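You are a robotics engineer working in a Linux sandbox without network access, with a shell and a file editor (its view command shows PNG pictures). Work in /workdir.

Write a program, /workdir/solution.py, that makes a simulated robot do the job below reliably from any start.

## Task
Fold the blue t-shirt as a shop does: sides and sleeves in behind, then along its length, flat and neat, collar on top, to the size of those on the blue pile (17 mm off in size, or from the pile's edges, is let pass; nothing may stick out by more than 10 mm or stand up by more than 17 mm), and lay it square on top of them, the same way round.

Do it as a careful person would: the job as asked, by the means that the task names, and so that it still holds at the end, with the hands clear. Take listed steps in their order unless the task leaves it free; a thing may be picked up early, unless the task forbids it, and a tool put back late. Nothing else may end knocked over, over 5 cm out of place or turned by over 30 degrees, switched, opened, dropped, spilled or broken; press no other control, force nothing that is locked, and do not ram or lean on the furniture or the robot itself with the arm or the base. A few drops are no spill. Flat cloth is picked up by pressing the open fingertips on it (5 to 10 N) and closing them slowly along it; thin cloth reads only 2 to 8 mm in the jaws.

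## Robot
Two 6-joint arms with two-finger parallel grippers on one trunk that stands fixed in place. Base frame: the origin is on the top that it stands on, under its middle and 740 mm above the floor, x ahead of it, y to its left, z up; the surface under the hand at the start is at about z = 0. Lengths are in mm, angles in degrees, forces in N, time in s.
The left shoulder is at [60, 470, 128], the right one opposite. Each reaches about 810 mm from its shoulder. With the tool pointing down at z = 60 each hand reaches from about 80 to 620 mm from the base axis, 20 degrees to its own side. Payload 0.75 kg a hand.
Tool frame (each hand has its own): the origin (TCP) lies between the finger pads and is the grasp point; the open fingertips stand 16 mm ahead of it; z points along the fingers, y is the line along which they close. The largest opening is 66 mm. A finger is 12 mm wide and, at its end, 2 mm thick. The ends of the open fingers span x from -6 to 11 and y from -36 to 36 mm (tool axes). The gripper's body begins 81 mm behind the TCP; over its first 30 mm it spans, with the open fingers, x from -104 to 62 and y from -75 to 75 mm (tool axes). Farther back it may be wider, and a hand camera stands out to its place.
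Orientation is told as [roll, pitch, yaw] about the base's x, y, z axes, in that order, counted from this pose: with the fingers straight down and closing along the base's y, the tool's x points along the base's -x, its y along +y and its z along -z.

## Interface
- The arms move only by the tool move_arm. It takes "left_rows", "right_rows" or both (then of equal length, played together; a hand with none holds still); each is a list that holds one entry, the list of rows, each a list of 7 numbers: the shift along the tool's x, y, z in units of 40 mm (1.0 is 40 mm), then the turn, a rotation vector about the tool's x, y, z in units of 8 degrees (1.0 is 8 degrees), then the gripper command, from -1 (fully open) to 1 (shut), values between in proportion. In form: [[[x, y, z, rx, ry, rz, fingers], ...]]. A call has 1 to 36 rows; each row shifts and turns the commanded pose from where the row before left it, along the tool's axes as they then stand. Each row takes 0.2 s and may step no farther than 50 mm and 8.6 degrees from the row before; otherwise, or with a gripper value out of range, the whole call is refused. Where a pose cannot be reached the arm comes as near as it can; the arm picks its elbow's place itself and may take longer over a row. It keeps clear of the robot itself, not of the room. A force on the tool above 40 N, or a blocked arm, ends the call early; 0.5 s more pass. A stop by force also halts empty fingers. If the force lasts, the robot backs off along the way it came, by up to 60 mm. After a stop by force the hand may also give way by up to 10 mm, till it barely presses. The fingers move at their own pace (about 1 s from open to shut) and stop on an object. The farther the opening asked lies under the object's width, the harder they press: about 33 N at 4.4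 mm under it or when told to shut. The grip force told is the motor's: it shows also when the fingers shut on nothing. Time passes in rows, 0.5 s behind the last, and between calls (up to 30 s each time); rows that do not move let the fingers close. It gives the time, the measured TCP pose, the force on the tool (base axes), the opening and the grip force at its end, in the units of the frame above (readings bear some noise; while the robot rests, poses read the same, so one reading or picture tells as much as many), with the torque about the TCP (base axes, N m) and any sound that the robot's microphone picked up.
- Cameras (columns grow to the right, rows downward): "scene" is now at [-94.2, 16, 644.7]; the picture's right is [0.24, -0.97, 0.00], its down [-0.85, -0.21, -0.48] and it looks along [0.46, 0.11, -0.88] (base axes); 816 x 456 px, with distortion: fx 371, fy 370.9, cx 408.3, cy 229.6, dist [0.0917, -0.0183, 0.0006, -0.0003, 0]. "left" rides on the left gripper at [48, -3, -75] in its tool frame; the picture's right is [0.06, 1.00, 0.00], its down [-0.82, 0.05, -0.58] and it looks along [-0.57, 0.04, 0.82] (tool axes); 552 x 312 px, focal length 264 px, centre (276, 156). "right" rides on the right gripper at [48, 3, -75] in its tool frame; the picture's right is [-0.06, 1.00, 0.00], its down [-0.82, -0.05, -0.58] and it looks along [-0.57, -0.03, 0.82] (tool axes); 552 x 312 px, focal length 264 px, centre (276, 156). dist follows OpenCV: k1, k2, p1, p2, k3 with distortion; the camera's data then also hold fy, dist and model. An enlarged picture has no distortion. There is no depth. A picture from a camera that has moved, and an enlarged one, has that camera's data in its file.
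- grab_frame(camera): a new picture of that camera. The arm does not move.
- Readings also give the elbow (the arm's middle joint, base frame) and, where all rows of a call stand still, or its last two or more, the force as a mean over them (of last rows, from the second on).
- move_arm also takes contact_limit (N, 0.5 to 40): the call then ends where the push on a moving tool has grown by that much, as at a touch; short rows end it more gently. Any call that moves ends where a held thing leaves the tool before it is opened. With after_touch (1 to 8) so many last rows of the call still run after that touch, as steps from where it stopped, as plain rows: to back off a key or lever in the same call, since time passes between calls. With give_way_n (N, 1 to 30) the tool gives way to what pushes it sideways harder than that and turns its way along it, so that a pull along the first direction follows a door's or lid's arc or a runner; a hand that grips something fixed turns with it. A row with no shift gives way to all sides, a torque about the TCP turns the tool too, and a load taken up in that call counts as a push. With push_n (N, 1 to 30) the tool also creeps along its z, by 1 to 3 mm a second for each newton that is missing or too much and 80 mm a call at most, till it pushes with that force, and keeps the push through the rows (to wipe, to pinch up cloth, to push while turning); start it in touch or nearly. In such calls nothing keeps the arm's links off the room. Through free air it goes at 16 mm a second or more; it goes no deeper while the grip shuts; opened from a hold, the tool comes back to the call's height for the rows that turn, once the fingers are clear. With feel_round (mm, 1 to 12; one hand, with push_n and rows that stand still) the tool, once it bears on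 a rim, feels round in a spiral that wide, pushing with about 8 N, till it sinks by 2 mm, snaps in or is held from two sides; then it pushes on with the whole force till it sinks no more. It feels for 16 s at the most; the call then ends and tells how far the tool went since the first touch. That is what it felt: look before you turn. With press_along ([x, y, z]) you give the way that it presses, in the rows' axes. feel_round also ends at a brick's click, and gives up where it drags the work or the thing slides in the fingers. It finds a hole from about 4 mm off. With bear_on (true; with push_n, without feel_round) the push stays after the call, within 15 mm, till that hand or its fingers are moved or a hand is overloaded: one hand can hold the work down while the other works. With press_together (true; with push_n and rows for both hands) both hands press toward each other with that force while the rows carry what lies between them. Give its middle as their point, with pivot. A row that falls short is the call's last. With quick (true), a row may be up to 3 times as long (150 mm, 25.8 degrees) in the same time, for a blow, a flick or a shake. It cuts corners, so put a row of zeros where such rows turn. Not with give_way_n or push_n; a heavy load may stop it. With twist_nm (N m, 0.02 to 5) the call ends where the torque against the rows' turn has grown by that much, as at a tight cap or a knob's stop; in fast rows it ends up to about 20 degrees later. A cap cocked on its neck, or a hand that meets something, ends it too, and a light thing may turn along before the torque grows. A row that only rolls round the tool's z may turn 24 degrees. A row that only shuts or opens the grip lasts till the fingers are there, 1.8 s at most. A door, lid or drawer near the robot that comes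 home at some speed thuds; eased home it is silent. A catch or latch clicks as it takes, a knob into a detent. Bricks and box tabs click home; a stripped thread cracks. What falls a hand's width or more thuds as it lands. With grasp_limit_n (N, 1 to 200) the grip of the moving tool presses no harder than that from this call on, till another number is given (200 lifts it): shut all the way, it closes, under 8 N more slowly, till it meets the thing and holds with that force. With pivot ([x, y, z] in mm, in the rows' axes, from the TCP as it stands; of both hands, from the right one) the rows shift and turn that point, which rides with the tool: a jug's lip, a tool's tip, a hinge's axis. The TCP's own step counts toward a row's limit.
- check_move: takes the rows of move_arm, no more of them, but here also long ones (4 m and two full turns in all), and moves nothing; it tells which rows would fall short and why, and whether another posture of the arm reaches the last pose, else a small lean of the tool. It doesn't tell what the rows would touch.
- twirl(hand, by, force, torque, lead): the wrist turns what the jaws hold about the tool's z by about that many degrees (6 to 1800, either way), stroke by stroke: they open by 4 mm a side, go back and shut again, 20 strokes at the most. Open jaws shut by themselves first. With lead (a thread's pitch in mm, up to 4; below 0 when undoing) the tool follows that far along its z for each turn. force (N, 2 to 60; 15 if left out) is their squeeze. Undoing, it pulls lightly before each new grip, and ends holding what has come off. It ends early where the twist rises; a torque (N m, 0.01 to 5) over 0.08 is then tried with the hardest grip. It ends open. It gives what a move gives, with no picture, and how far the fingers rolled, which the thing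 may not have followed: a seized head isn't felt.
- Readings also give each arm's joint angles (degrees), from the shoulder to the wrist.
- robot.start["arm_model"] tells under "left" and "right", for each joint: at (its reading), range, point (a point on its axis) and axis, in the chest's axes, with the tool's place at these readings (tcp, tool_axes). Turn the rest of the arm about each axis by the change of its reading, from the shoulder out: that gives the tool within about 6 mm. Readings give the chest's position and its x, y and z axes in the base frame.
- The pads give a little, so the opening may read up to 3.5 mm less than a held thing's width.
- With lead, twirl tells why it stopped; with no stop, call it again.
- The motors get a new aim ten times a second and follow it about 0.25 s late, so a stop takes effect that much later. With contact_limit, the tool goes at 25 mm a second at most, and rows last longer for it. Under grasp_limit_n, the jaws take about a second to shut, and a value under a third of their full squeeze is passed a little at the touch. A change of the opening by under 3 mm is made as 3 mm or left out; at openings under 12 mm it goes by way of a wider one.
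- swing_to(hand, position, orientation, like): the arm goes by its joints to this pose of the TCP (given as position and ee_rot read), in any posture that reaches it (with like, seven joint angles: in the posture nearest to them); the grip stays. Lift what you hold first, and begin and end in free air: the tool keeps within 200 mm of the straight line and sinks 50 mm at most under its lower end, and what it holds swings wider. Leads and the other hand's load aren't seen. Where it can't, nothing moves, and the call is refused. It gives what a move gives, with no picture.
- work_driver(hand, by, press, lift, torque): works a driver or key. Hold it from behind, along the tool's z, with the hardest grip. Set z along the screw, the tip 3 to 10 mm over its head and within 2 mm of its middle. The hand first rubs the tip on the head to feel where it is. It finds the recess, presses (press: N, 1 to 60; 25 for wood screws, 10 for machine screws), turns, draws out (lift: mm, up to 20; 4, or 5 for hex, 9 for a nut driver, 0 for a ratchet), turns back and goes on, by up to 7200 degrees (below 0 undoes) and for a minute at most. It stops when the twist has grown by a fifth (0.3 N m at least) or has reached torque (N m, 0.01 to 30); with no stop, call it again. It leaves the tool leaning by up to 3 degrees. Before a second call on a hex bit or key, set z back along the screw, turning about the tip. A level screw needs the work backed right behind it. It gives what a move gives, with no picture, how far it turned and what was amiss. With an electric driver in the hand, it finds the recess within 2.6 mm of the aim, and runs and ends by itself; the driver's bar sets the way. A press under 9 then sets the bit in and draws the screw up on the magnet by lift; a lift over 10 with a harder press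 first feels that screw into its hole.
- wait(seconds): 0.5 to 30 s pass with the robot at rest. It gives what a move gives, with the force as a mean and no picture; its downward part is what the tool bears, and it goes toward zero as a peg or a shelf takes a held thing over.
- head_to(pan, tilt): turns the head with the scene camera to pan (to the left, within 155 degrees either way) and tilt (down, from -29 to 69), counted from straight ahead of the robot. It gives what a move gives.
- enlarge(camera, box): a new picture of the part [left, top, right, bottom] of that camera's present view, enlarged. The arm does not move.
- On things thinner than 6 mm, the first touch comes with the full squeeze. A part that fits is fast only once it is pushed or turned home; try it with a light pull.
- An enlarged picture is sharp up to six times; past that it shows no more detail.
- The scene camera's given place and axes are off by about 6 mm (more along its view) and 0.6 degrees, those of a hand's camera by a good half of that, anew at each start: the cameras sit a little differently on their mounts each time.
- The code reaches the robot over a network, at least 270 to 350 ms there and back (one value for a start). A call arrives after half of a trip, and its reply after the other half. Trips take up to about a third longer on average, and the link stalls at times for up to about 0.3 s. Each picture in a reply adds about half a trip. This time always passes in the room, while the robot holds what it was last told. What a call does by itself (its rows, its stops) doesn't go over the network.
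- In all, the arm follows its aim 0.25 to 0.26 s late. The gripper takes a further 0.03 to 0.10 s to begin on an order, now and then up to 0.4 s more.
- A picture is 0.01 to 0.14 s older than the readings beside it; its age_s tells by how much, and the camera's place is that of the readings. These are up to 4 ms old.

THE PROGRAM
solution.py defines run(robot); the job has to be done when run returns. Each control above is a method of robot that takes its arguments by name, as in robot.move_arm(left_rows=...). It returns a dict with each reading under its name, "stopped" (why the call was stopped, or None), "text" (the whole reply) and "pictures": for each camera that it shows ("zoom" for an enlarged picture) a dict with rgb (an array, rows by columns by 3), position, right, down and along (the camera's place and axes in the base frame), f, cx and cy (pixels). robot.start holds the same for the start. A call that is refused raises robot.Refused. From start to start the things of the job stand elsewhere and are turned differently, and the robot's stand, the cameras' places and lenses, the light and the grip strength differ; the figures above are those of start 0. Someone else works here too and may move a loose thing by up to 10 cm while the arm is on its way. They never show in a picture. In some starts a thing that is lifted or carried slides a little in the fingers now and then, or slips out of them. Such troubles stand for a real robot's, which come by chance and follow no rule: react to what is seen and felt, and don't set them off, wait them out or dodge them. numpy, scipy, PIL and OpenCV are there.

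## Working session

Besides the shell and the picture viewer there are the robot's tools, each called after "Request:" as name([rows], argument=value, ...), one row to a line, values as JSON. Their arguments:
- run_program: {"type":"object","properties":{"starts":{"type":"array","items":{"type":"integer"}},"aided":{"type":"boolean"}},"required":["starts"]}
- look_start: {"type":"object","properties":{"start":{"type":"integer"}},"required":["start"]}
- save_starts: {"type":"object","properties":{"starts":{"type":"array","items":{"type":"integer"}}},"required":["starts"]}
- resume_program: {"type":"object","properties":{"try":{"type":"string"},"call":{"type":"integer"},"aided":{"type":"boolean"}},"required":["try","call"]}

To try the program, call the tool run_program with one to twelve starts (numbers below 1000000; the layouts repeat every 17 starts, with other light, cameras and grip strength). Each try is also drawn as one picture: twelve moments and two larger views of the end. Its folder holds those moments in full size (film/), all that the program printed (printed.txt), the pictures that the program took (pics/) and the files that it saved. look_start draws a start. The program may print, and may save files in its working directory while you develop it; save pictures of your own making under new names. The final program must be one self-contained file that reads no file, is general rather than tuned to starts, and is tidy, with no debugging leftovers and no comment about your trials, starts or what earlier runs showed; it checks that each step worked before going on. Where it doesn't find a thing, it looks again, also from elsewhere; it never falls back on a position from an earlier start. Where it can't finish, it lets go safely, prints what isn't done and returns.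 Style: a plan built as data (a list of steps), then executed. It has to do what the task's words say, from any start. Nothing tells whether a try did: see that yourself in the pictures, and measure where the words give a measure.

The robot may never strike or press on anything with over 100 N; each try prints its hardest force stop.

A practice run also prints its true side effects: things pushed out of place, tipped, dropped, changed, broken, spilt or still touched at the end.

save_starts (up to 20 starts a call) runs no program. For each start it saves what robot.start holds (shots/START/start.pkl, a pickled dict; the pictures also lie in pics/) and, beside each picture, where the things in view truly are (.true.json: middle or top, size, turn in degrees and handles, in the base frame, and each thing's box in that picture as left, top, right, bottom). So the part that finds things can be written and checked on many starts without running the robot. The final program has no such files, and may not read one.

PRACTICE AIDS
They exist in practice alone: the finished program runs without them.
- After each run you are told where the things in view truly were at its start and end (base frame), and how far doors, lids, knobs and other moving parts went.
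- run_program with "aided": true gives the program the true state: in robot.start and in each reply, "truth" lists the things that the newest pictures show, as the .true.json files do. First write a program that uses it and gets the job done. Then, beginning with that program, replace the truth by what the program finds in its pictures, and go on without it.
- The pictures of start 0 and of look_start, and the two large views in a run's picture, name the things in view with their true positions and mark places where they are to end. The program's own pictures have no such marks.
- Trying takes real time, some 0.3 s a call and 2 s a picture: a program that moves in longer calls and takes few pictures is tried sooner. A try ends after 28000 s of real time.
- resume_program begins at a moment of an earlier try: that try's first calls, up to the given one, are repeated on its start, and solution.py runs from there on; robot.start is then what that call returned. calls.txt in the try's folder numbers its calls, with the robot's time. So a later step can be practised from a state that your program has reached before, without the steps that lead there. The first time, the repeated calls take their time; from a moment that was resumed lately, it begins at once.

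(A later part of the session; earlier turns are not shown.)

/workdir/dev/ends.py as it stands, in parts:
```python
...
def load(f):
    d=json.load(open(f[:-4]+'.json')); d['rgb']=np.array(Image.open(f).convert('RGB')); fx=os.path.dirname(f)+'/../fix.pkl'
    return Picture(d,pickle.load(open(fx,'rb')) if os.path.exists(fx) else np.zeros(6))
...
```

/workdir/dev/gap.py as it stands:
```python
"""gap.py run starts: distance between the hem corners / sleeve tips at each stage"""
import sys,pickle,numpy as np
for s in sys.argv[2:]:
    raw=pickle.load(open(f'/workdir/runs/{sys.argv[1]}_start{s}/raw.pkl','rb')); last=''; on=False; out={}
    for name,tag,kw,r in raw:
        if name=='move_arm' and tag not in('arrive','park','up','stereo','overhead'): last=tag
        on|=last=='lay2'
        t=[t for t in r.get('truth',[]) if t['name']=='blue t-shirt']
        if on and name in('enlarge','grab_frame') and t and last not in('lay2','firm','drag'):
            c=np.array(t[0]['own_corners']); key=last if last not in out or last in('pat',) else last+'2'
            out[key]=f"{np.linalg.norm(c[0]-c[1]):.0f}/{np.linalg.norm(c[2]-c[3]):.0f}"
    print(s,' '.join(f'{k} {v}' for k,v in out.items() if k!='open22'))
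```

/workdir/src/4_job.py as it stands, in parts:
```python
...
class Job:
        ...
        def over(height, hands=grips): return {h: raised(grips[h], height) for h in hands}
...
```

View /tmp/a.png

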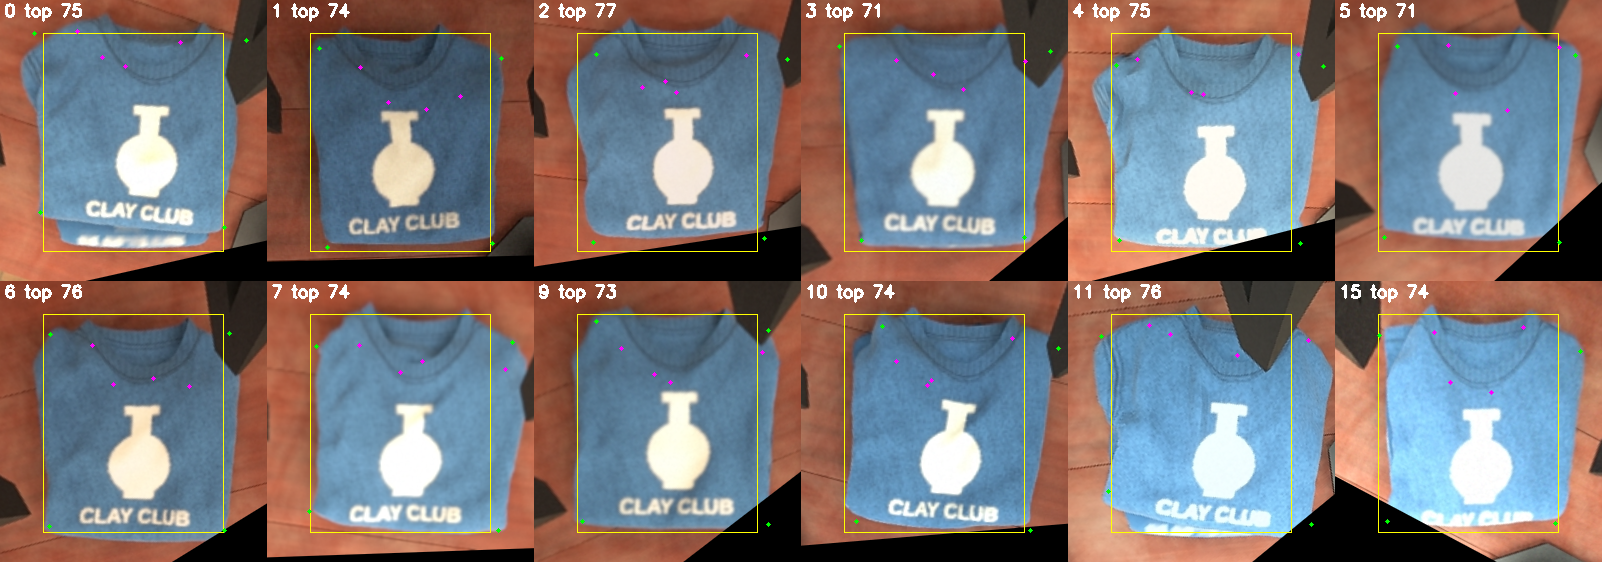

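```bash
cd /workdir && python3 dev/where.py 014 0 1 2 3 4 5 6 7 9 10 11 15; python3 dev/gap.py 014 0 1 2 3 4 5 6 7 9 10 11 15; for s in 0 1 2 3 4 5 6 7 9 10 11 15; do grep -h -E "^(strip|edge|held|short|tune)" runs/014_start$s/log.txt | cut -c1-110 | tr '\n' '|' | sed 's/\([0-9]\.[0-9]\)[0-9]*/\1/g'; echo; done
```

```text
0 est -7,0 0.5 220x179 | c 9,-7 n 116,-26 e -88,91/-103 | c 64,25 n 156,15 e -19,117/-72 | c 8,-8 n 114,-27 e -92,91/-101
1 est 1,-3 0.7 223x178 | c -8,-5 n 100,7 e -104,78/-96 | c -8,-6 n 101,4 e -90,79/-93 | c -9,-5 n 102,8 e -108,77/-97
2 est 11,-2 0.7 219x179 | c -8,-8 n 103,-9 e -98,79/-99 | c -7,-8 n 104,-11 e -85,80/-97 | c -7,-10 n 105,-14 e -102,78/-102
3 est -6,-5 -0.0 219x178 | c 3,-6 n 117,-3 e -92,82/-91 | c 59,16 n 142,24 e -24,100/-76 | c 1,-7 n 116,-6 e -101,77/-94
4 est 10,2 0.9 219x177 | c -7,-9 n 101,-18 e -100,88/-104 | c -4,-9 n 105,-19 e -80,90/-104 | c -8,-10 n 101,-17 e -104,86/-104
5 est 4,-4 0.4 220x179 | c -3,-10 n 105,-2 e -98,88/-94 | c -2,-10 n 104,-1 e -85,90/-94 | c -4,-11 n 102,-1 e -102,88/-96
6 est -8,-3 0.2 223x178 | c -12,-1 n 105,3 e -108,88/-95 | c -10,-2 n 110,-1 e -96,88/-91 | c -12,-3 n 105,0 e -110,89/-96
7 est -2,-5 0.3 220x178 | c -8,-12 n 106,-9 e -98,97/-100 | c -6,-12 n 110,-12 e -92,88/-97 | c -8,-13 n 107,-11 e -102,96/-102
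9 est -1,0 1.4 222x178 | c -6,-5 n 110,-2 e -102,94/-99 | c -5,-4 n 110,-2 e -90,94/-97 | c -6,-7 n 113,-7 e -104,90/-105
10 est 3,-3 -0.0 220x178 | c -10,-13 n 96,-24 e -96,91/-99 | c -8,-14 n 98,-24 e -85,79/-97 | c -10,-15 n 99,-28 e -107,82/-101
11 est -12,-7 0.4 219x178 | c 8,-17 n 119,-36 e -85,99/-114 | c 37,2 n 132,-7 e -41,114/-94 | c 8,-19 n 120,-39 e -89,98/-115
15 est 9,-7 -0.6 220x184 | c -9,-6 n 99,-3 e -100,85/-90 | c -5,-6 n 103,-7 e -83,86/-92 | c -10,-6 n 97,-6 e -104,86/-91
0 open 80/80 lift 99/14 carry 96/16 lay 104/18 open2 106/26 pat 108/26
1 open 64/120 lift 106/66 carry 81/49 lay 99/43 open2 100/43 pat 109/42
2 open 63/86 lift 92/27 carry 85/28 lay 112/20 open2 112/18 pat 114/17
3 open 58/112 lift 116/35 carry 87/38 lay 124/32 open2 130/34 pat 135/35
4 open 107/93 lift 136/15 carry 119/9 lay 158/13 open2 159/13 pat 169/14
5 open 59/103 lift 103/60 carry 84/69 lay 116/58 open2 117/57 pat 117/58
6 open 80/90 lift 100/53 carry 82/58 lay 107/43 open2 109/43 pat 111/43
7 open 83/79 lift 133/20 carry 124/17 lay 163/24 open2 162/24 pat 161/27
9 open 100/95 lift 119/20 carry 100/25 lay 144/18 open2 145/18 pat 149/18
10 open 81/96 lift 114/39 carry 115/35 lay 122/17 open2 122/17 pat 125/13
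11 open 102/58 lift 154/61 carry 132/52 lay 168/65 open2 169/70 pat 169/73
15 open 61/102 lift 74/43 carry 64/44 lay 89/45 open2 90/45 pat 93/45
tune 16 0.9 [-13.6, 1.6, 0.0] -0.1 [-1.9, 0.6, -0.4, 5.4, 2.0, 2.9] [0.2, -0.5,|held {'left': [398.3, -94.4], 'right': [18.4, -91.1]}|edge {'right': 195.5, 'left': 199.4}|strip: o=[124.0, 97.7] yaw=0.2 L=442 w0=197 w1=203 out=2 skew=-5|held {'left': [211.0, 51.6], 'right': [211.7, -49.1]} fold 210.2|short 68 start 128 aside 0 C [129.3, -215.1, 0.0] 18.4 free 204.9|
tune 16 0.9 [-2.2, -7.9, 0.0] 0.2 [1.4, -0.2, -0.1, -3.3, 0.9, 0.6] [0.4, -0.1,|held {'left': [406.5, -95.5], 'right': [15.7, -95.2]}|edge {'right': 190.8, 'left': 178.4}|strip: o=[125.9, 95.8] yaw=-0.6 L=441 w0=192 w1=176 out=2 skew=-5|held {'left': [210.4, 27.9], 'right': [208.5, -28.4]} fold 208.5|short 0 start 106 aside 2 C [253.6, -290.4, 0.0] -1.3 free 205.0|
tune 14 0.9 [10.9, 1.9, 0.0] 1.0 [0.7, 0.5, -0.4, 1.5, 0.2, 0.3] [-0.2, -0.1, -0.|held {'left': [401.0, -93.8], 'right': [19.4, -92.4]}|edge {'right': 178.5, 'left': 193.2}|strip: o=[122.0, 86.7] yaw=1.1 L=443 w0=184 w1=201 out=6 skew=-7|held {'left': [212.6, 40.5], 'right': [214.9, -39.7]} fold 211.1|short 0 start 128 aside 0 C [193.6, -240.3, 0.0] 7.6 free 203.4|
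tune 16 0.8 [-6.6, -3.0, 0.0] -0.2 [-0.4, 0.3, -0.3, 0.0, -0.6, 2.2] [0.1, 0.0, |held {'left': [406.0, -94.6], 'right': [13.9, -94.1]}|edge {'right': 188.5, 'left': 178.3}|strip: o=[126.7, 95.3] yaw=-1.3 L=442 w0=187 w1=187 out=2 skew=-7|held {'left': [211.1, 28.6], 'right': [211.6, -28.7]} fold 209.6|short 66 start 128 aside 0 C [102.1, -240.6, 0.0] -4.0 free 204.2|
tune 13 0.9 [-1.2, -14.4, 0.0] 0.0 [0.5, -0.2, 0.2, 1.3, -1.0, 3.0] [-0.7, -0.|held {'left': [400.0, -94.0], 'right': [18.3, -94.4]}|edge {'right': 187.9, 'left': 190.0}|strip: o=[121.1, 91.0] yaw=0.4 L=450 w0=196 w1=193 out=2 skew=-11|held {'left': [220.0, 40.9], 'right': [219.1, -41.5]} fold 218.3|short 0 start 128 aside 0 C [201.9, -229.3, 0.0] 1.9 free 204.7|
tune 16 0.9 [1.8, -3.1, 0.0] 0.0 [1.5, -0.2, 0.1, -3.1, 0.3, -0.4] [1.4, 0.2, -0|held {'left': [402.0, -94.4], 'right': [15.0, -95.4]}|edge {'right': 192.6, 'left': 176.6}|strip: o=[125.7, 99.6] yaw=-1.9 L=450 w0=190 w1=182 out=2 skew=-10|held {'left': [219.6, 36.8], 'right': [218.0, -36.6]} fold 217.7|short 0 start 128 aside 0 C [169.6, -262.2, 0.0] -23.5 free 204.8|
tune 16 0.9 [-0.9, -1.4, 0.0] -1.3 [-0.4, 0.5, -0.4, 0.2, -0.5, -2.5] [-1.8, -0.|held {'left': [397.9, -94.2], 'right': [17.4, -94.6]}|edge {'right': 189.0, 'left': 182.4}|strip: o=[124.0, 94.6] yaw=-0.6 L=438 w0=193 w1=188 out=2 skew=-3|held {'left': [208.6, 47.2], 'right': [208.6, -46.3]} fold 206.4|short 0 start 128 aside 0 C [205.0, -211.7, 0.0] -15.8 free 203.8|
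tune 15 0.9 [5.0, 5.2, 0.0] 0.2 [-0.9, 0.4, -0.6, 2.1, 0.1, 1.1] [1.8, 0.7, -0.|held {'left': [401.4, -98.5], 'right': [16.1, -101.9]}|edge {'right': 191.7, 'left': 192.0}|strip: o=[125.9, 92.9] yaw=-0.0 L=444 w0=196 w1=204 out=2 skew=-5|held {'left': [214.3, 43.4], 'right': [213.6, -43.1]} fold 212.1|short 0 start 128 aside 0 C [248.3, -206.2, 0.0] 8.2 free 204.1|
tune 16 0.9 [-8.7, 0.7, 0.0] -0.1 [1.1, -0.1, -0.1, -1.8, 1.4, -4.2] [0.1, -0.0|held {'left': [401.8, -94.7], 'right': [14.4, -95.3]}|edge {'right': 202.8, 'left': 190.6}|strip: o=[124.6, 102.7] yaw=-0.8 L=440 w0=204 w1=186 out=8 skew=-6|held {'left': [208.5, 49.5], 'right': [208.7, -49.2]} fold 207.7|short 0 start 128 aside 0 C [200.6, -235.6, 0.0] -21.6 free 205.0|
tune 14 0.9 [4.2, 5.8, 0.0] -0.1 [-0.9, 0.6, -0.5, 3.0, -1.6, 3.6] [-0.8, 0.2, -|held {'left': [400.3, -94.4], 'right': [17.2, -95.2]}|edge {'right': 191.2, 'left': 186.4}|strip: o=[120.1, 94.0] yaw=-0.5 L=442 w0=198 w1=192 out=3 skew=-13|held {'left': [210.4, 33.8], 'right': [213.8, -32.2]} fold 210.4|short 0 start 128 aside 0 C [216.1, -161.1, 0.0] 13.9 free 204.3|
tune 16 0.9 [-7.0, -5.8, 0.0] -0.2 [0.0, -0.1, 0.1, -0.7, 1.7, 0.4] [0.6, 0.4, 0|held {'left': [400.9, -100.0], 'right': [16.1, -100.0]}|edge {'right': 200.4, 'left': 205.1}|strip: o=[127.1, 95.4] yaw=0.4 L=443 w0=211 w1=214 out=5 skew=3|held {'left': [214.1, 42.9], 'right': [212.4, -41.1]} fold 211.2|short 40 start 128 aside 0 C [120.9, -236.6, 0.0] -7.6 free 204.0|
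tune 15 0.9 [-3.6, 0.2, 0.0] -0.4 [0.1, 0.3, -0.2, 0.8, -2.1, -1.2] [-0.5, 0.1, |held {'left': [402.0, -92.8], 'right': [18.3, -94.0]}|edge {'right': 180.6, 'left': 187.2}|strip: o=[122.5, 86.3] yaw=0.8 L=452 w0=187 w1=192 out=3 skew=-9|held {'left': [221.4, 39.2], 'right': [221.2, -38.4]} fold 220.3|short 4 start 128 aside 0 C [257.3, -284.6, 0.0] 26.3 free 205.0|
```

```bash
cd /workdir && cat dev/dry.py; python3 dev/stage.py 014 open 0 1 2 3 4 5 6 7 9 10 11 15
```

```text
"""kinematic dry run of solution.py with painted pictures: rows are checked and followed exactly"""
import sys,os,pickle,json,numpy as np,importlib.util,cv2,traceback
os.chdir('/tmp')
sp=importlib.util.spec_from_file_location('sol','/workdir/solution.py'); S=importlib.util.module_from_spec(sp); sp.loader.exec_module(S)
from scipy.spatial.transform import Rotation as Rot
R0=np.diag([-1.,1,-1]); SH={'left':np.array([60,470,128.]),'right':np.array([60,-470,128.])}
PILE=[(136,-213,18),(253,-287,-2),(182,-240,7),(108,-236,-4),(192,-231,1),(168,-257,-24),(214,-211,-16),(250,-201,8),(169,-247,-2),(201,-236,-23),(212,-159,14),(134,-231,-8),(263,-305,-24),(160,-218,18),(90,-190,0),(246,-283,27),(72,-223,18)]
def ik(h,C,R):
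    w=C-R[:,2]*199.7-SH[h]; r=np.hypot(w[0],w[1]); d=np.hypot(r,w[2]); a1=np.degrees(np.arctan2(w[1],w[0])); dd=min(d,605.8)
    up=np.degrees(np.arctan2(r,w[2])-np.arccos((305.9**2+dd*dd-9e4)/(2*305.9*dd))); bend=180-np.degrees(np.arccos((305.9**2+9e4-dd*dd)/(2*305.9*300)))
    F=Rot.from_euler('ZY',[a1,up+bend],degrees=True).as_matrix(); a5,a6,a7=Rot.from_matrix(F.T@R).as_euler('ZYZ',degrees=True)
    return np.array([a1,up-11.3,bend+11.3,a5,a6,a7,d])
def rect(L,W): return np.array([(0,W/2),(L-12,W/2),(L,50),(L-12,0),(L,-50),(L-12,-W/2),(0,-W/2)])
class Robot:
    class Refused(Exception): pass
    def __init__(s,i):
        s.start=pickle.load(open(f'/workdir/shots/{i}/start.pkl','rb')); tr=json.load(open(f'/workdir/shots/{i}/pics/000_scene.true.json'))['things']
        sh=[t for t in tr if t['name']=='blue t-shirt'][0]; oc=np.array(sh['own_corners'])[:,:2]; hem=(oc[0]+oc[1])/2
        s.shirt=(S.Frame(hem,S.bearing(np.array(sh['neck'][:2])-hem)),S.SHIRT,277); s.pile=(S.Frame(PILE[i][:2],PILE[i][2]).moved(-112),rect(224,181),60)
        s.C={h:np.array(s.start[h+'_position']) for h in SH}; s.R={h:Rot.from_euler('xyz',s.start[h+'_ee_rot'],degrees=True).as_matrix()@R0 for h in SH}; s.w={h:66 for h in SH}; s.t=0; s.q={}; s.stage=0
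        s.cam=dict(position=[-94.,16,645],right=[0,-1,0],down=[-np.sin(np.radians(64)),0,-np.cos(np.radians(64))],along=[np.cos(np.radians(64)),0,-np.sin(np.radians(64))],f=371.,cx=408.,cy=228.)
    def paint(s,cam,size):
        u,v=np.meshgrid(np.arange(size[0]),np.arange(size[1])); d=((u-cam['cx'])/cam['f'])[...,None]*np.array(cam['right'])+((v-cam['cy'])/cam['f'])[...,None]*np.array(cam['down'])+np.array(cam['along'])
        im=np.zeros((size[1],size[0],3),np.uint8); im[:]=(150,75,55)
        for (fr,poly,pc),z in ((s.pile,32),(s.shirt,[2,4,50,50][min(s.stage,3)])):
            tex=np.zeros((700,700),np.uint8); cv2.fillPoly(tex,[np.int32(poly+(100,350))],1); cv2.circle(tex,(100+pc+10,350),30,2,-1); cv2.rectangle(tex,(100+pc+30,340),(100+pc+70,360),2,-1); cv2.rectangle(tex,(100+pc-58,290),(100+pc-44,410),2,-1)
            p=np.array(cam['position']); P=p+d*((z-p[2])/np.minimum(d[...,2:],-1e-3)); m=cv2.remap(tex,(fr.local(P)+(100,350)).astype('f4'),None,cv2.INTER_NEAREST)
            im[m==1]=(55,95,130); im[m==2]=(215,205,170)
        return dict(cam,rgb=im)
    def grab_frame(s,camera):
        r=s.reply()
        if camera=='scene': r['pictures']={'scene':s.paint(s.cam,(816,456))}; return r
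        R=s.R[camera]; cam=dict(position=s.C[camera]+R@[48,0,-75],right=R@[0,1,0],down=R@[-.82,0,-.572],along=R@[-.572,0,.82],f=264.,cx=276.,cy=156.)
        r['pictures']={camera:s.paint(cam,(552,312))}; return r
    def enlarge(s,camera,box):
        k=min(816/(box[2]-box[0]),453/(box[3]-box[1])); r=s.reply()
        cam=dict(s.cam,f=371*k,cx=408+(408-(box[0]+box[2])/2)*k,cy=226+(228-(box[1]+box[3])/2)*k); r['pictures']={'zoom':s.paint(cam,(816,453))}; return r
    def reply(s):
        r=dict(s.start); r['text']=''; r['time_s']=round(s.t,1); r['stopped']=None
        for h in SH:
            r[h+'_position']=s.C[h].round(1).tolist(); r[h+'_ee_rot']=Rot.from_matrix(s.R[h]@R0).as_euler('xyz',degrees=True).round(1).tolist(); r[h+'_gripper_width']=max(s.w[h],[3.5,6,9,9][min(s.stage,3)])
            r[h+'_contact_force']=[0,0,14 if (s.C[h]+16*s.R[h][:,2])[2]<6 else 3]; r[h+'_joint angles']=ik(h,s.C[h],s.R[h]).round().tolist()
        return r
    def move_arm(s,**kw):
        was=s.w['left']
        for h in SH:
            for n,row in enumerate(kw.get(h+'_rows',[[]])[0]):
                assert np.linalg.norm(row[:3])*40<=50.01 and np.linalg.norm(row[3:6])*8<=8.6,(h,row)
                s.C[h]=s.C[h]+s.R[h]@row[:3]*40; s.R[h]=s.R[h]@Rot.from_rotvec(np.array(row[3:6])*8,degrees=True).as_matrix(); s.w[h]=33*(1-row[6])
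                q=ik(h,s.C[h],s.R[h])
                if q[6]>604 or abs(q[0])>76.8 or q[1]>70 or q[4]>125 or q[4]<8 or abs(q[5])>173 or (h in s.q and abs(q-s.q[h])[3:6].max()>40): print('   DRY WARN',getattr(S,'TAG',''),h,n,s.C[h].round(),q.round())
                s.q[h]=q
        if was<1 and s.w['left']>1:
            s.stage+=1; L,R=s.C['left'],s.C['right']
            if s.stage==1: s.shirt=(S.Frame(R,S.bearing(L-R)).moved(-22,78),rect(443,176),277)
            else: s.shirt=(S.Frame((L+R)/2,S.bearing(L-R)-90).moved(-32),rect(231,183),62) if s.stage==2 else s.shirt
        s.t+=.85+.2*max(len(kw.get(h+'_rows',[[]])[0]) for h in SH); return s.reply()
    def __getattr__(s,n): return lambda **kw: s.reply()
for i in sys.argv[1:]:
    print('=====',i)
    try: S.run(Robot(int(i)))
    except Exception: traceback.print_exc(limit=-3)
```

View /tmp/t.png

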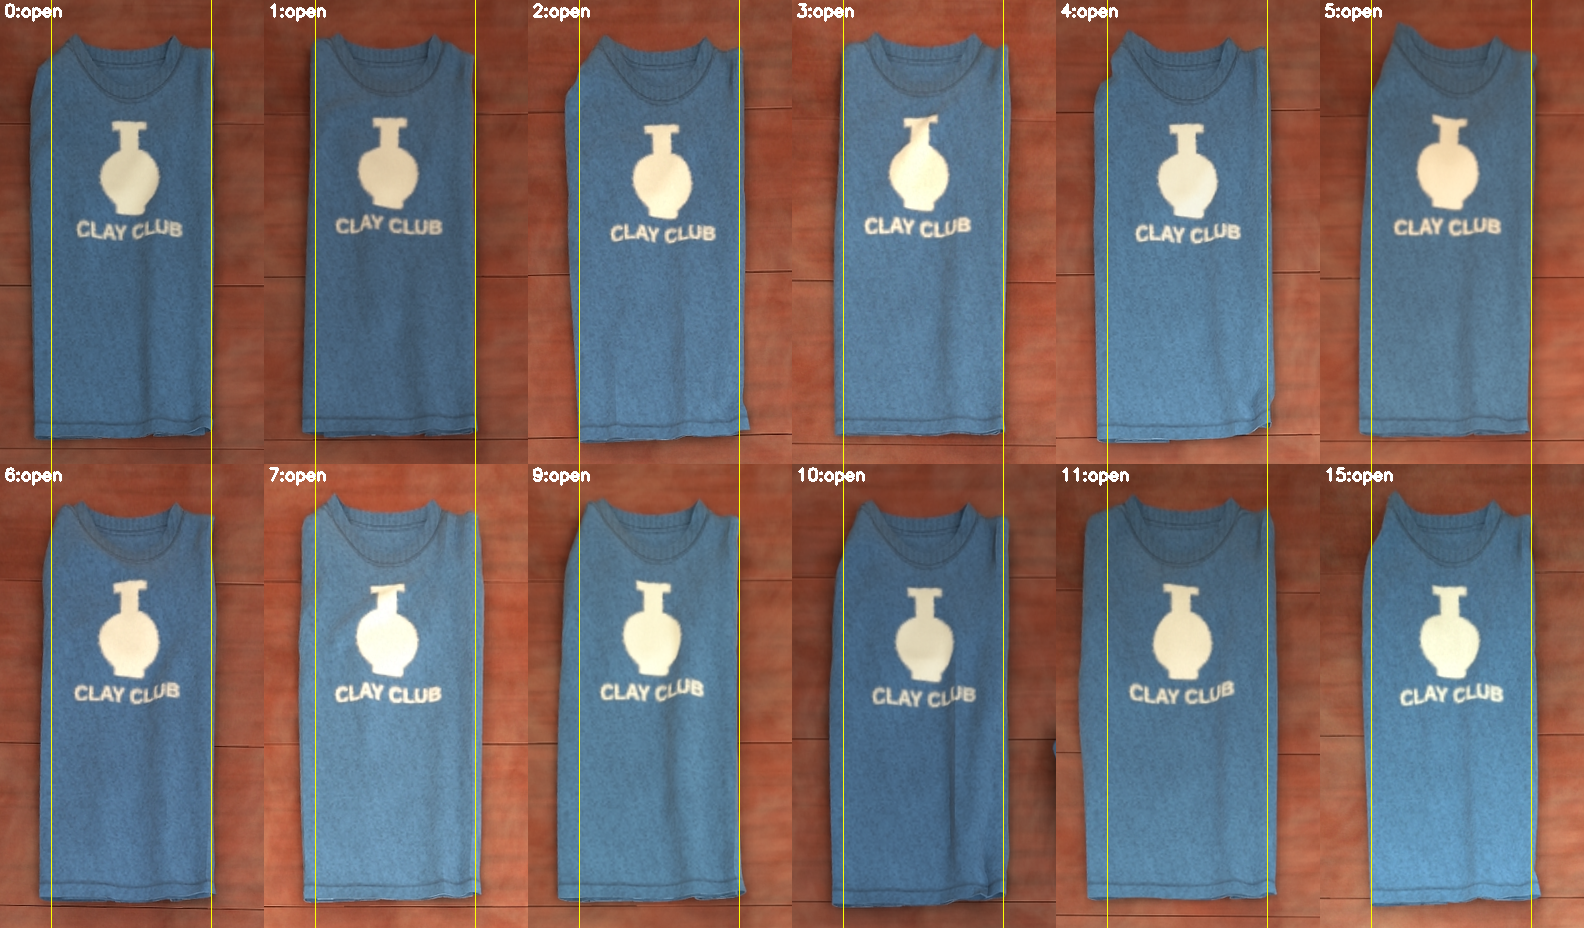

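```bash
cd /workdir && FAR=150 Z=58 python3 dev/ends.py 012 -1 2 4 6 7 8 9 10 && python3 dev/gap.py 012 2 4 6 7 8 9 10; python3 dev/where.py 012 2 4 6 7 8 9 10;  for s in 2 4 6 7 8 9 10; do grep -h -E "^(strip|edge|held)" runs/012_start$s/log.txt | cut -c1-110 | tr '\n' '|' | sed 's/\([0-9]\.[0-9]\)[0-9]*/\1/g'; echo; done; cp /tmp/t.png /tmp/a.png; RAWPIC=300 CELL=1.1 python3 dev/stage.py 014 lift 0 1 2 3 4 5 6 7 9 10 11 15
```

```text
2 open 50/130 lift 95/71 carry 96/77 lay 104/76 open2 105/78
4 open 70/121 lift 63/62 carry 73/56 lay 87/69 open2 90/70
6 open 19/128 lift 32/81 carry 29/87 lay 62/73 open2 64/69
7 open 33/123 lift 59/93 carry 58/92 lay 76/85 open2 76/86
8 open 28/123 lift 65/92 carry 66/90 lay 81/64 open2 84/64
9 open 56/111 lift 119/39 carry 118/56 lay 121/59 open2 122/60
10 open 36/122 lift 51/60 carry 55/59 lay 78/52 open2 83/55
2 est 11,-1 0.6 219x179 | c 3,-6 n 113,-10 e -88,71/-90 | c 12,-6 n 122,-8 e -68,72/-85
4 est 8,2 0.6 219x177 | c -8,-8 n 104,4 e -100,76/-96 | c -6,-8 n 109,1 e -91,78/-87
6 est -8,-3 0.3 223x178 | c -17,0 n 84,-3 e -109,80/-88 | c -12,2 n 88,5 e -96,82/-78
7 est -2,-5 0.2 220x178 | c -16,-13 n 87,-12 e -108,81/-74 | c -12,-13 n 93,-15 e -90,77/-86
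8 est 3,-6 0.1 219x178 | c -5,-11 n 103,-17 e -99,72/-89 | c 14,-1 n 114,-5 e -55,89/-88
9 est -2,-1 1.3 222x178 | c -2,-8 n 98,-24 e -93,75/-95 | c -1,-7 n 99,-23 e -88,73/-97
10 est 3,-3 -0.1 220x178 | c -11,-10 n 86,-3 e -99,85/-80 | c -3,-13 n 95,-5 e -84,80/-82
held {'left': [403.5, -85.3], 'right': [16.3, -84.4]}|edge {'right': 170.3, 'left': 160.6}|strip: o=[124.0, 82.5] yaw=-0.5 L=441 w0=177 w1=165 out=2 skew=-15|held {'left': [211.5, 21.9], 'right': [212.3, -21.8]} fold 209.4|
held {'left': [402.2, -85.6], 'right': [17.1, -84.4]}|edge {'right': 174.4, 'left': 169.4}|strip: o=[120.3, 84.2] yaw=0.3 L=438 w0=184 w1=168 out=3 skew=-10|held {'left': [205.7, 22.0], 'right': [208.5, -20.3]} fold 206.4|
held {'left': [401.0, -84.6], 'right': [17.8, -84.7]}|edge {'right': 159.7, 'left': 166.4}|strip: o=[124.6, 76.8] yaw=0.7 L=446 w0=167 w1=172 out=2 skew=5|held {'left': [214.6, 21.0], 'right': [215.3, -20.9]} fold 214.1|
held {'left': [404.1, -85.9], 'right': [16.3, -86.8]}|edge {'right': 166.2, 'left': 162.4}|strip: o=[127.6, 80.1] yaw=-0.2 L=447 w0=175 w1=168 out=2 skew=-4|held {'left': [217.1, 31.4], 'right': [215.9, -30.4]} fold 215.1|
held {'left': [409.2, -85.1], 'right': [18.0, -86.6]}|edge {'right': 162.1, 'left': 179.1}|strip: o=[126.2, 77.4] yaw=1.8 L=447 w0=169 w1=181 out=3 skew=5|held {'left': [214.8, 37.2], 'right': [215.6, -34.4]} fold 214.6|
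held {'left': [403.6, -86.8], 'right': [14.9, -87.0]}|edge {'right': 178.3, 'left': 180.0}|strip: o=[126.2, 87.7] yaw=0.3 L=443 w0=183 w1=180 out=2 skew=8|held {'left': [215.1, 23.9], 'right': [213.2, -25.3]} fold 211.2|
held {'left': [402.7, -85.8], 'right': [17.3, -83.2]}|edge {'right': 165.4, 'left': 166.9}|strip: o=[124.7, 78.0] yaw=0.3 L=442 w0=175 w1=178 out=2 skew=-10|held {'left': [212.7, 22.4], 'right': [211.9, -20.0]} fold 210.0|
```

View /tmp/a.png

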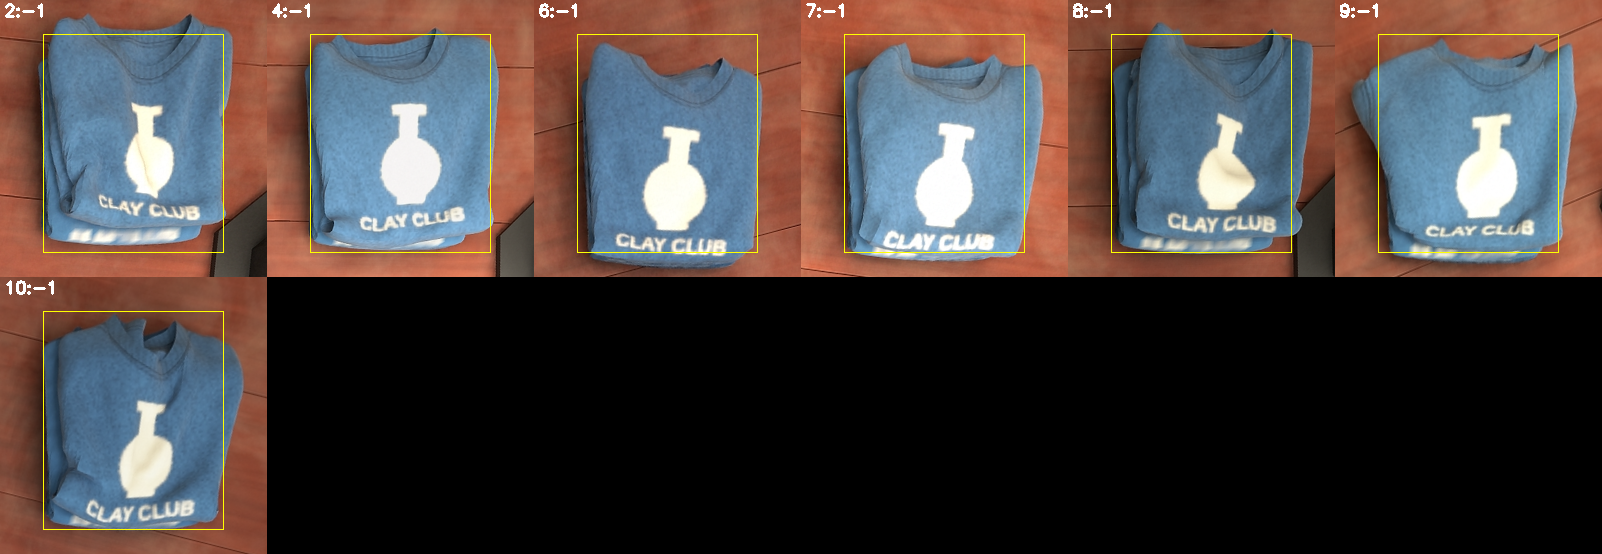

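View /tmp/t.png

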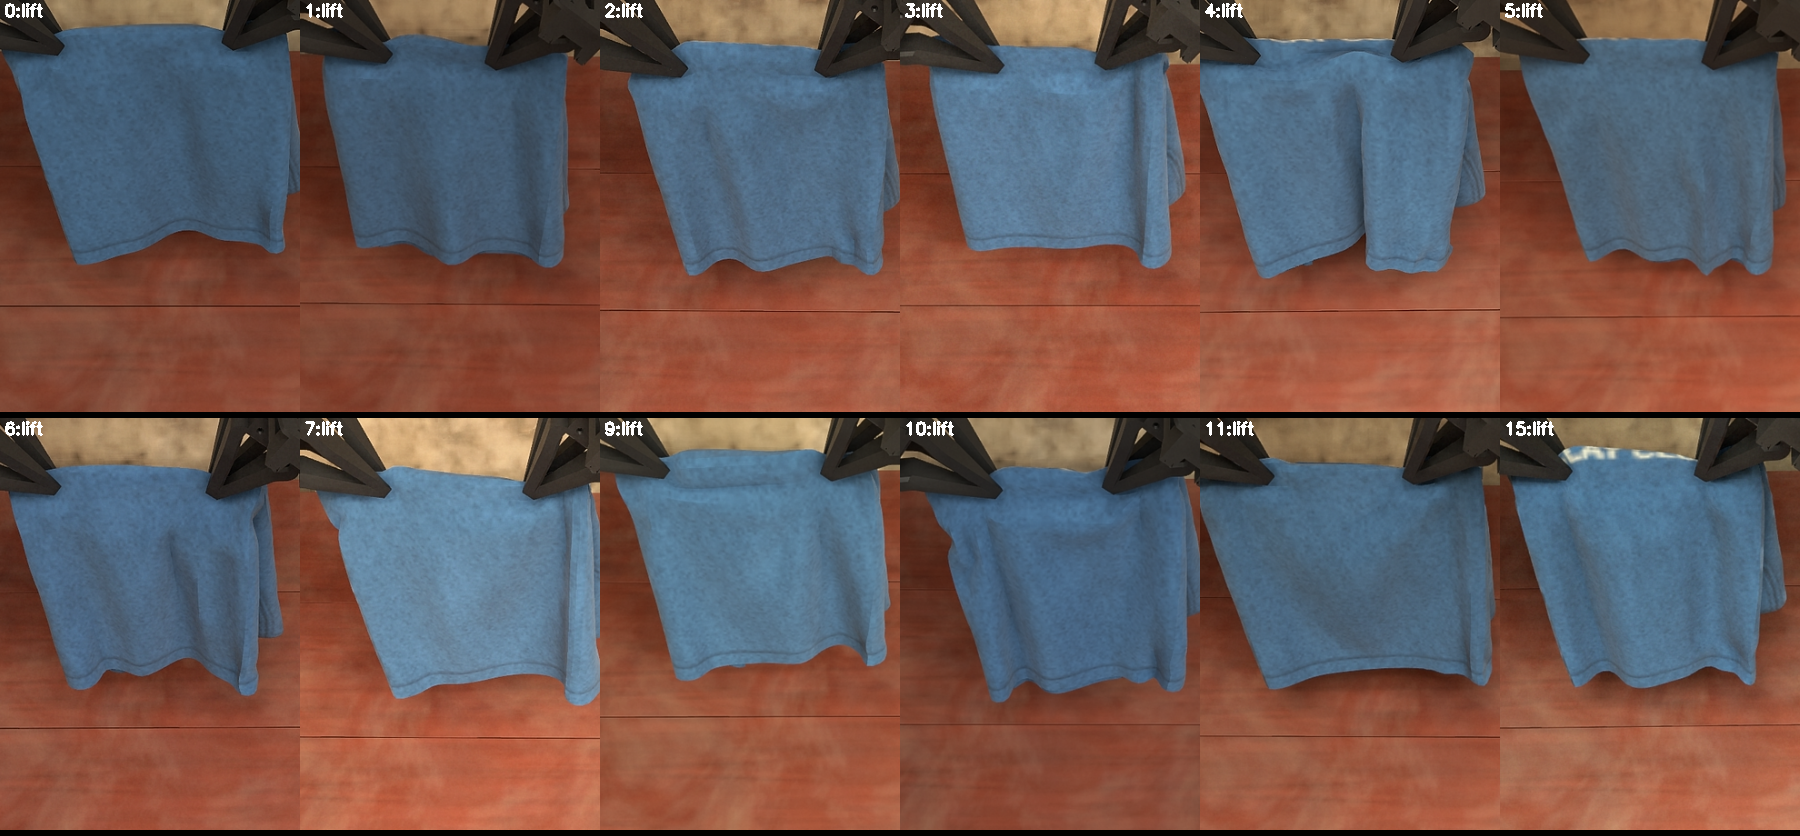

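```bash
cd /workdir && FAR=170 Z=60 python3 dev/ends.py 014 -3 0 1 2 3 4 5 6 7 9 10 11 15
```

```text
(no output)
```

View /tmp/t.png

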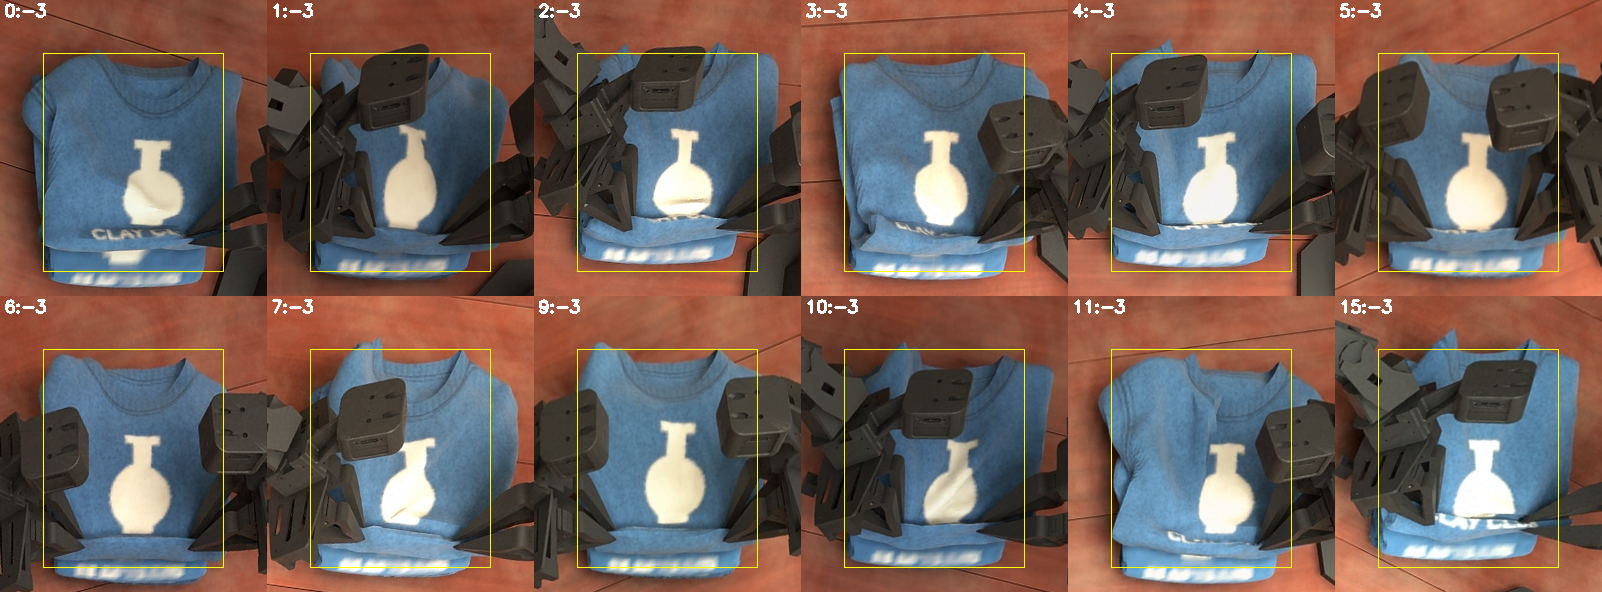

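```bash
cd /workdir && python3 -c "
import pickle
from PIL import Image
import numpy as np
Image.fromarray(np.hstack([pickle.load(open(f'runs/014_start{s}/over.pkl','rb'))['rgb'] for s in (4,11)])).save('/tmp/t.png')"; cat dev/hmap.py
```

```text
"""hmap.py run starts... : plane-sweep height maps from stereo.pkl"""
import sys,pickle,os,numpy as np,cv2
from PIL import Image
exec(open('/workdir/src/1_geometry.py').read()); exec(open('/workdir/src/2_vision.py').read())
def hmap(o,yaw,z0,views,c=1.0):
    F=Frame(o,yaw); s,t=np.arange(-135,150,c),np.arange(-125,125,c); zs=np.arange(z0-45,z0+36,1.5); cost=[]
    P=[Picture(v) for v in views]; G=[]
    for p in P:
        g=np.log(p.rgb.astype(np.float32).sum(2)+30); g=cv2.GaussianBlur(g,(0,0),.7)-cv2.GaussianBlur(g,(0,0),2); g=g/np.sqrt(cv2.GaussianBlur(g*g,(0,0),2)+2e-5); G.append(g)
    for z in zs:
        pts=F.at(s[:,None,None],t[None,:,None],z); W=[cv2.remap(g,p.project(pts).astype(np.float32),None,cv2.INTER_LINEAR) for g,p in zip(G,P)]
        e=np.sum(np.square(W),0); m=np.sum(W,0)**2-e; r=cv2.GaussianBlur(m,(0,0),2.5)/cv2.GaussianBlur(e,(0,0),2.5)/4; cost.append(cv2.GaussianBlur(r,(0,0),3.5))
    cost=np.array(cost); H=zs[cost.argmax(0)]; conf=cost.max(0)
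    pts=F.at(s[:,None,None],t[None,:,None],cv2.medianBlur(H.astype(np.float32),5)[...,None]); rgb=cv2.remap(P[0].rgb,P[0].project(pts).astype(np.float32),None,cv2.INTER_LINEAR)
    return H,conf,rgb
ims=[]
for s in sys.argv[2:]:
    for o,yaw,z0,views in pickle.load(open(f'/workdir/runs/{sys.argv[1]}_start{s}/stereo.pkl','rb')):
        H,conf,rgb=hmap(o,yaw,z0,views); base=z0-23
        col=cv2.applyColorMap(np.clip((H-base)/45*255,0,255).astype(np.uint8),cv2.COLORMAP_TURBO)[...,::-1].copy(); col[conf<.12]=0
        for im in(rgb,col): cv2.rectangle(im,(30,20),(219,249),(255,255,255),1)
        good=(conf>.2)[30:235,45:205]; print(s,'median',np.median(H[30:235,45:205][good])-base,'p99',np.percentile(H[30:235,45:205][good],99)-base,'conf',np.median(conf).round(2))
        ims.append(np.vstack([rgb[::-1,::-1],col[::-1,::-1]]))
bar=cv2.applyColorMap(np.linspace(255,0,ims[0].shape[0]).astype(np.uint8)[:,None].repeat(24,1),cv2.COLORMAP_TURBO)[...,::-1].copy()
for v in range(0,45,5): cv2.putText(bar,str(v),(0,int(len(bar)*(1-v/45))-2),0,.45,(255,255,255),1)
Image.fromarray(np.hstack(ims+[bar])).save('/tmp/t.png')
```

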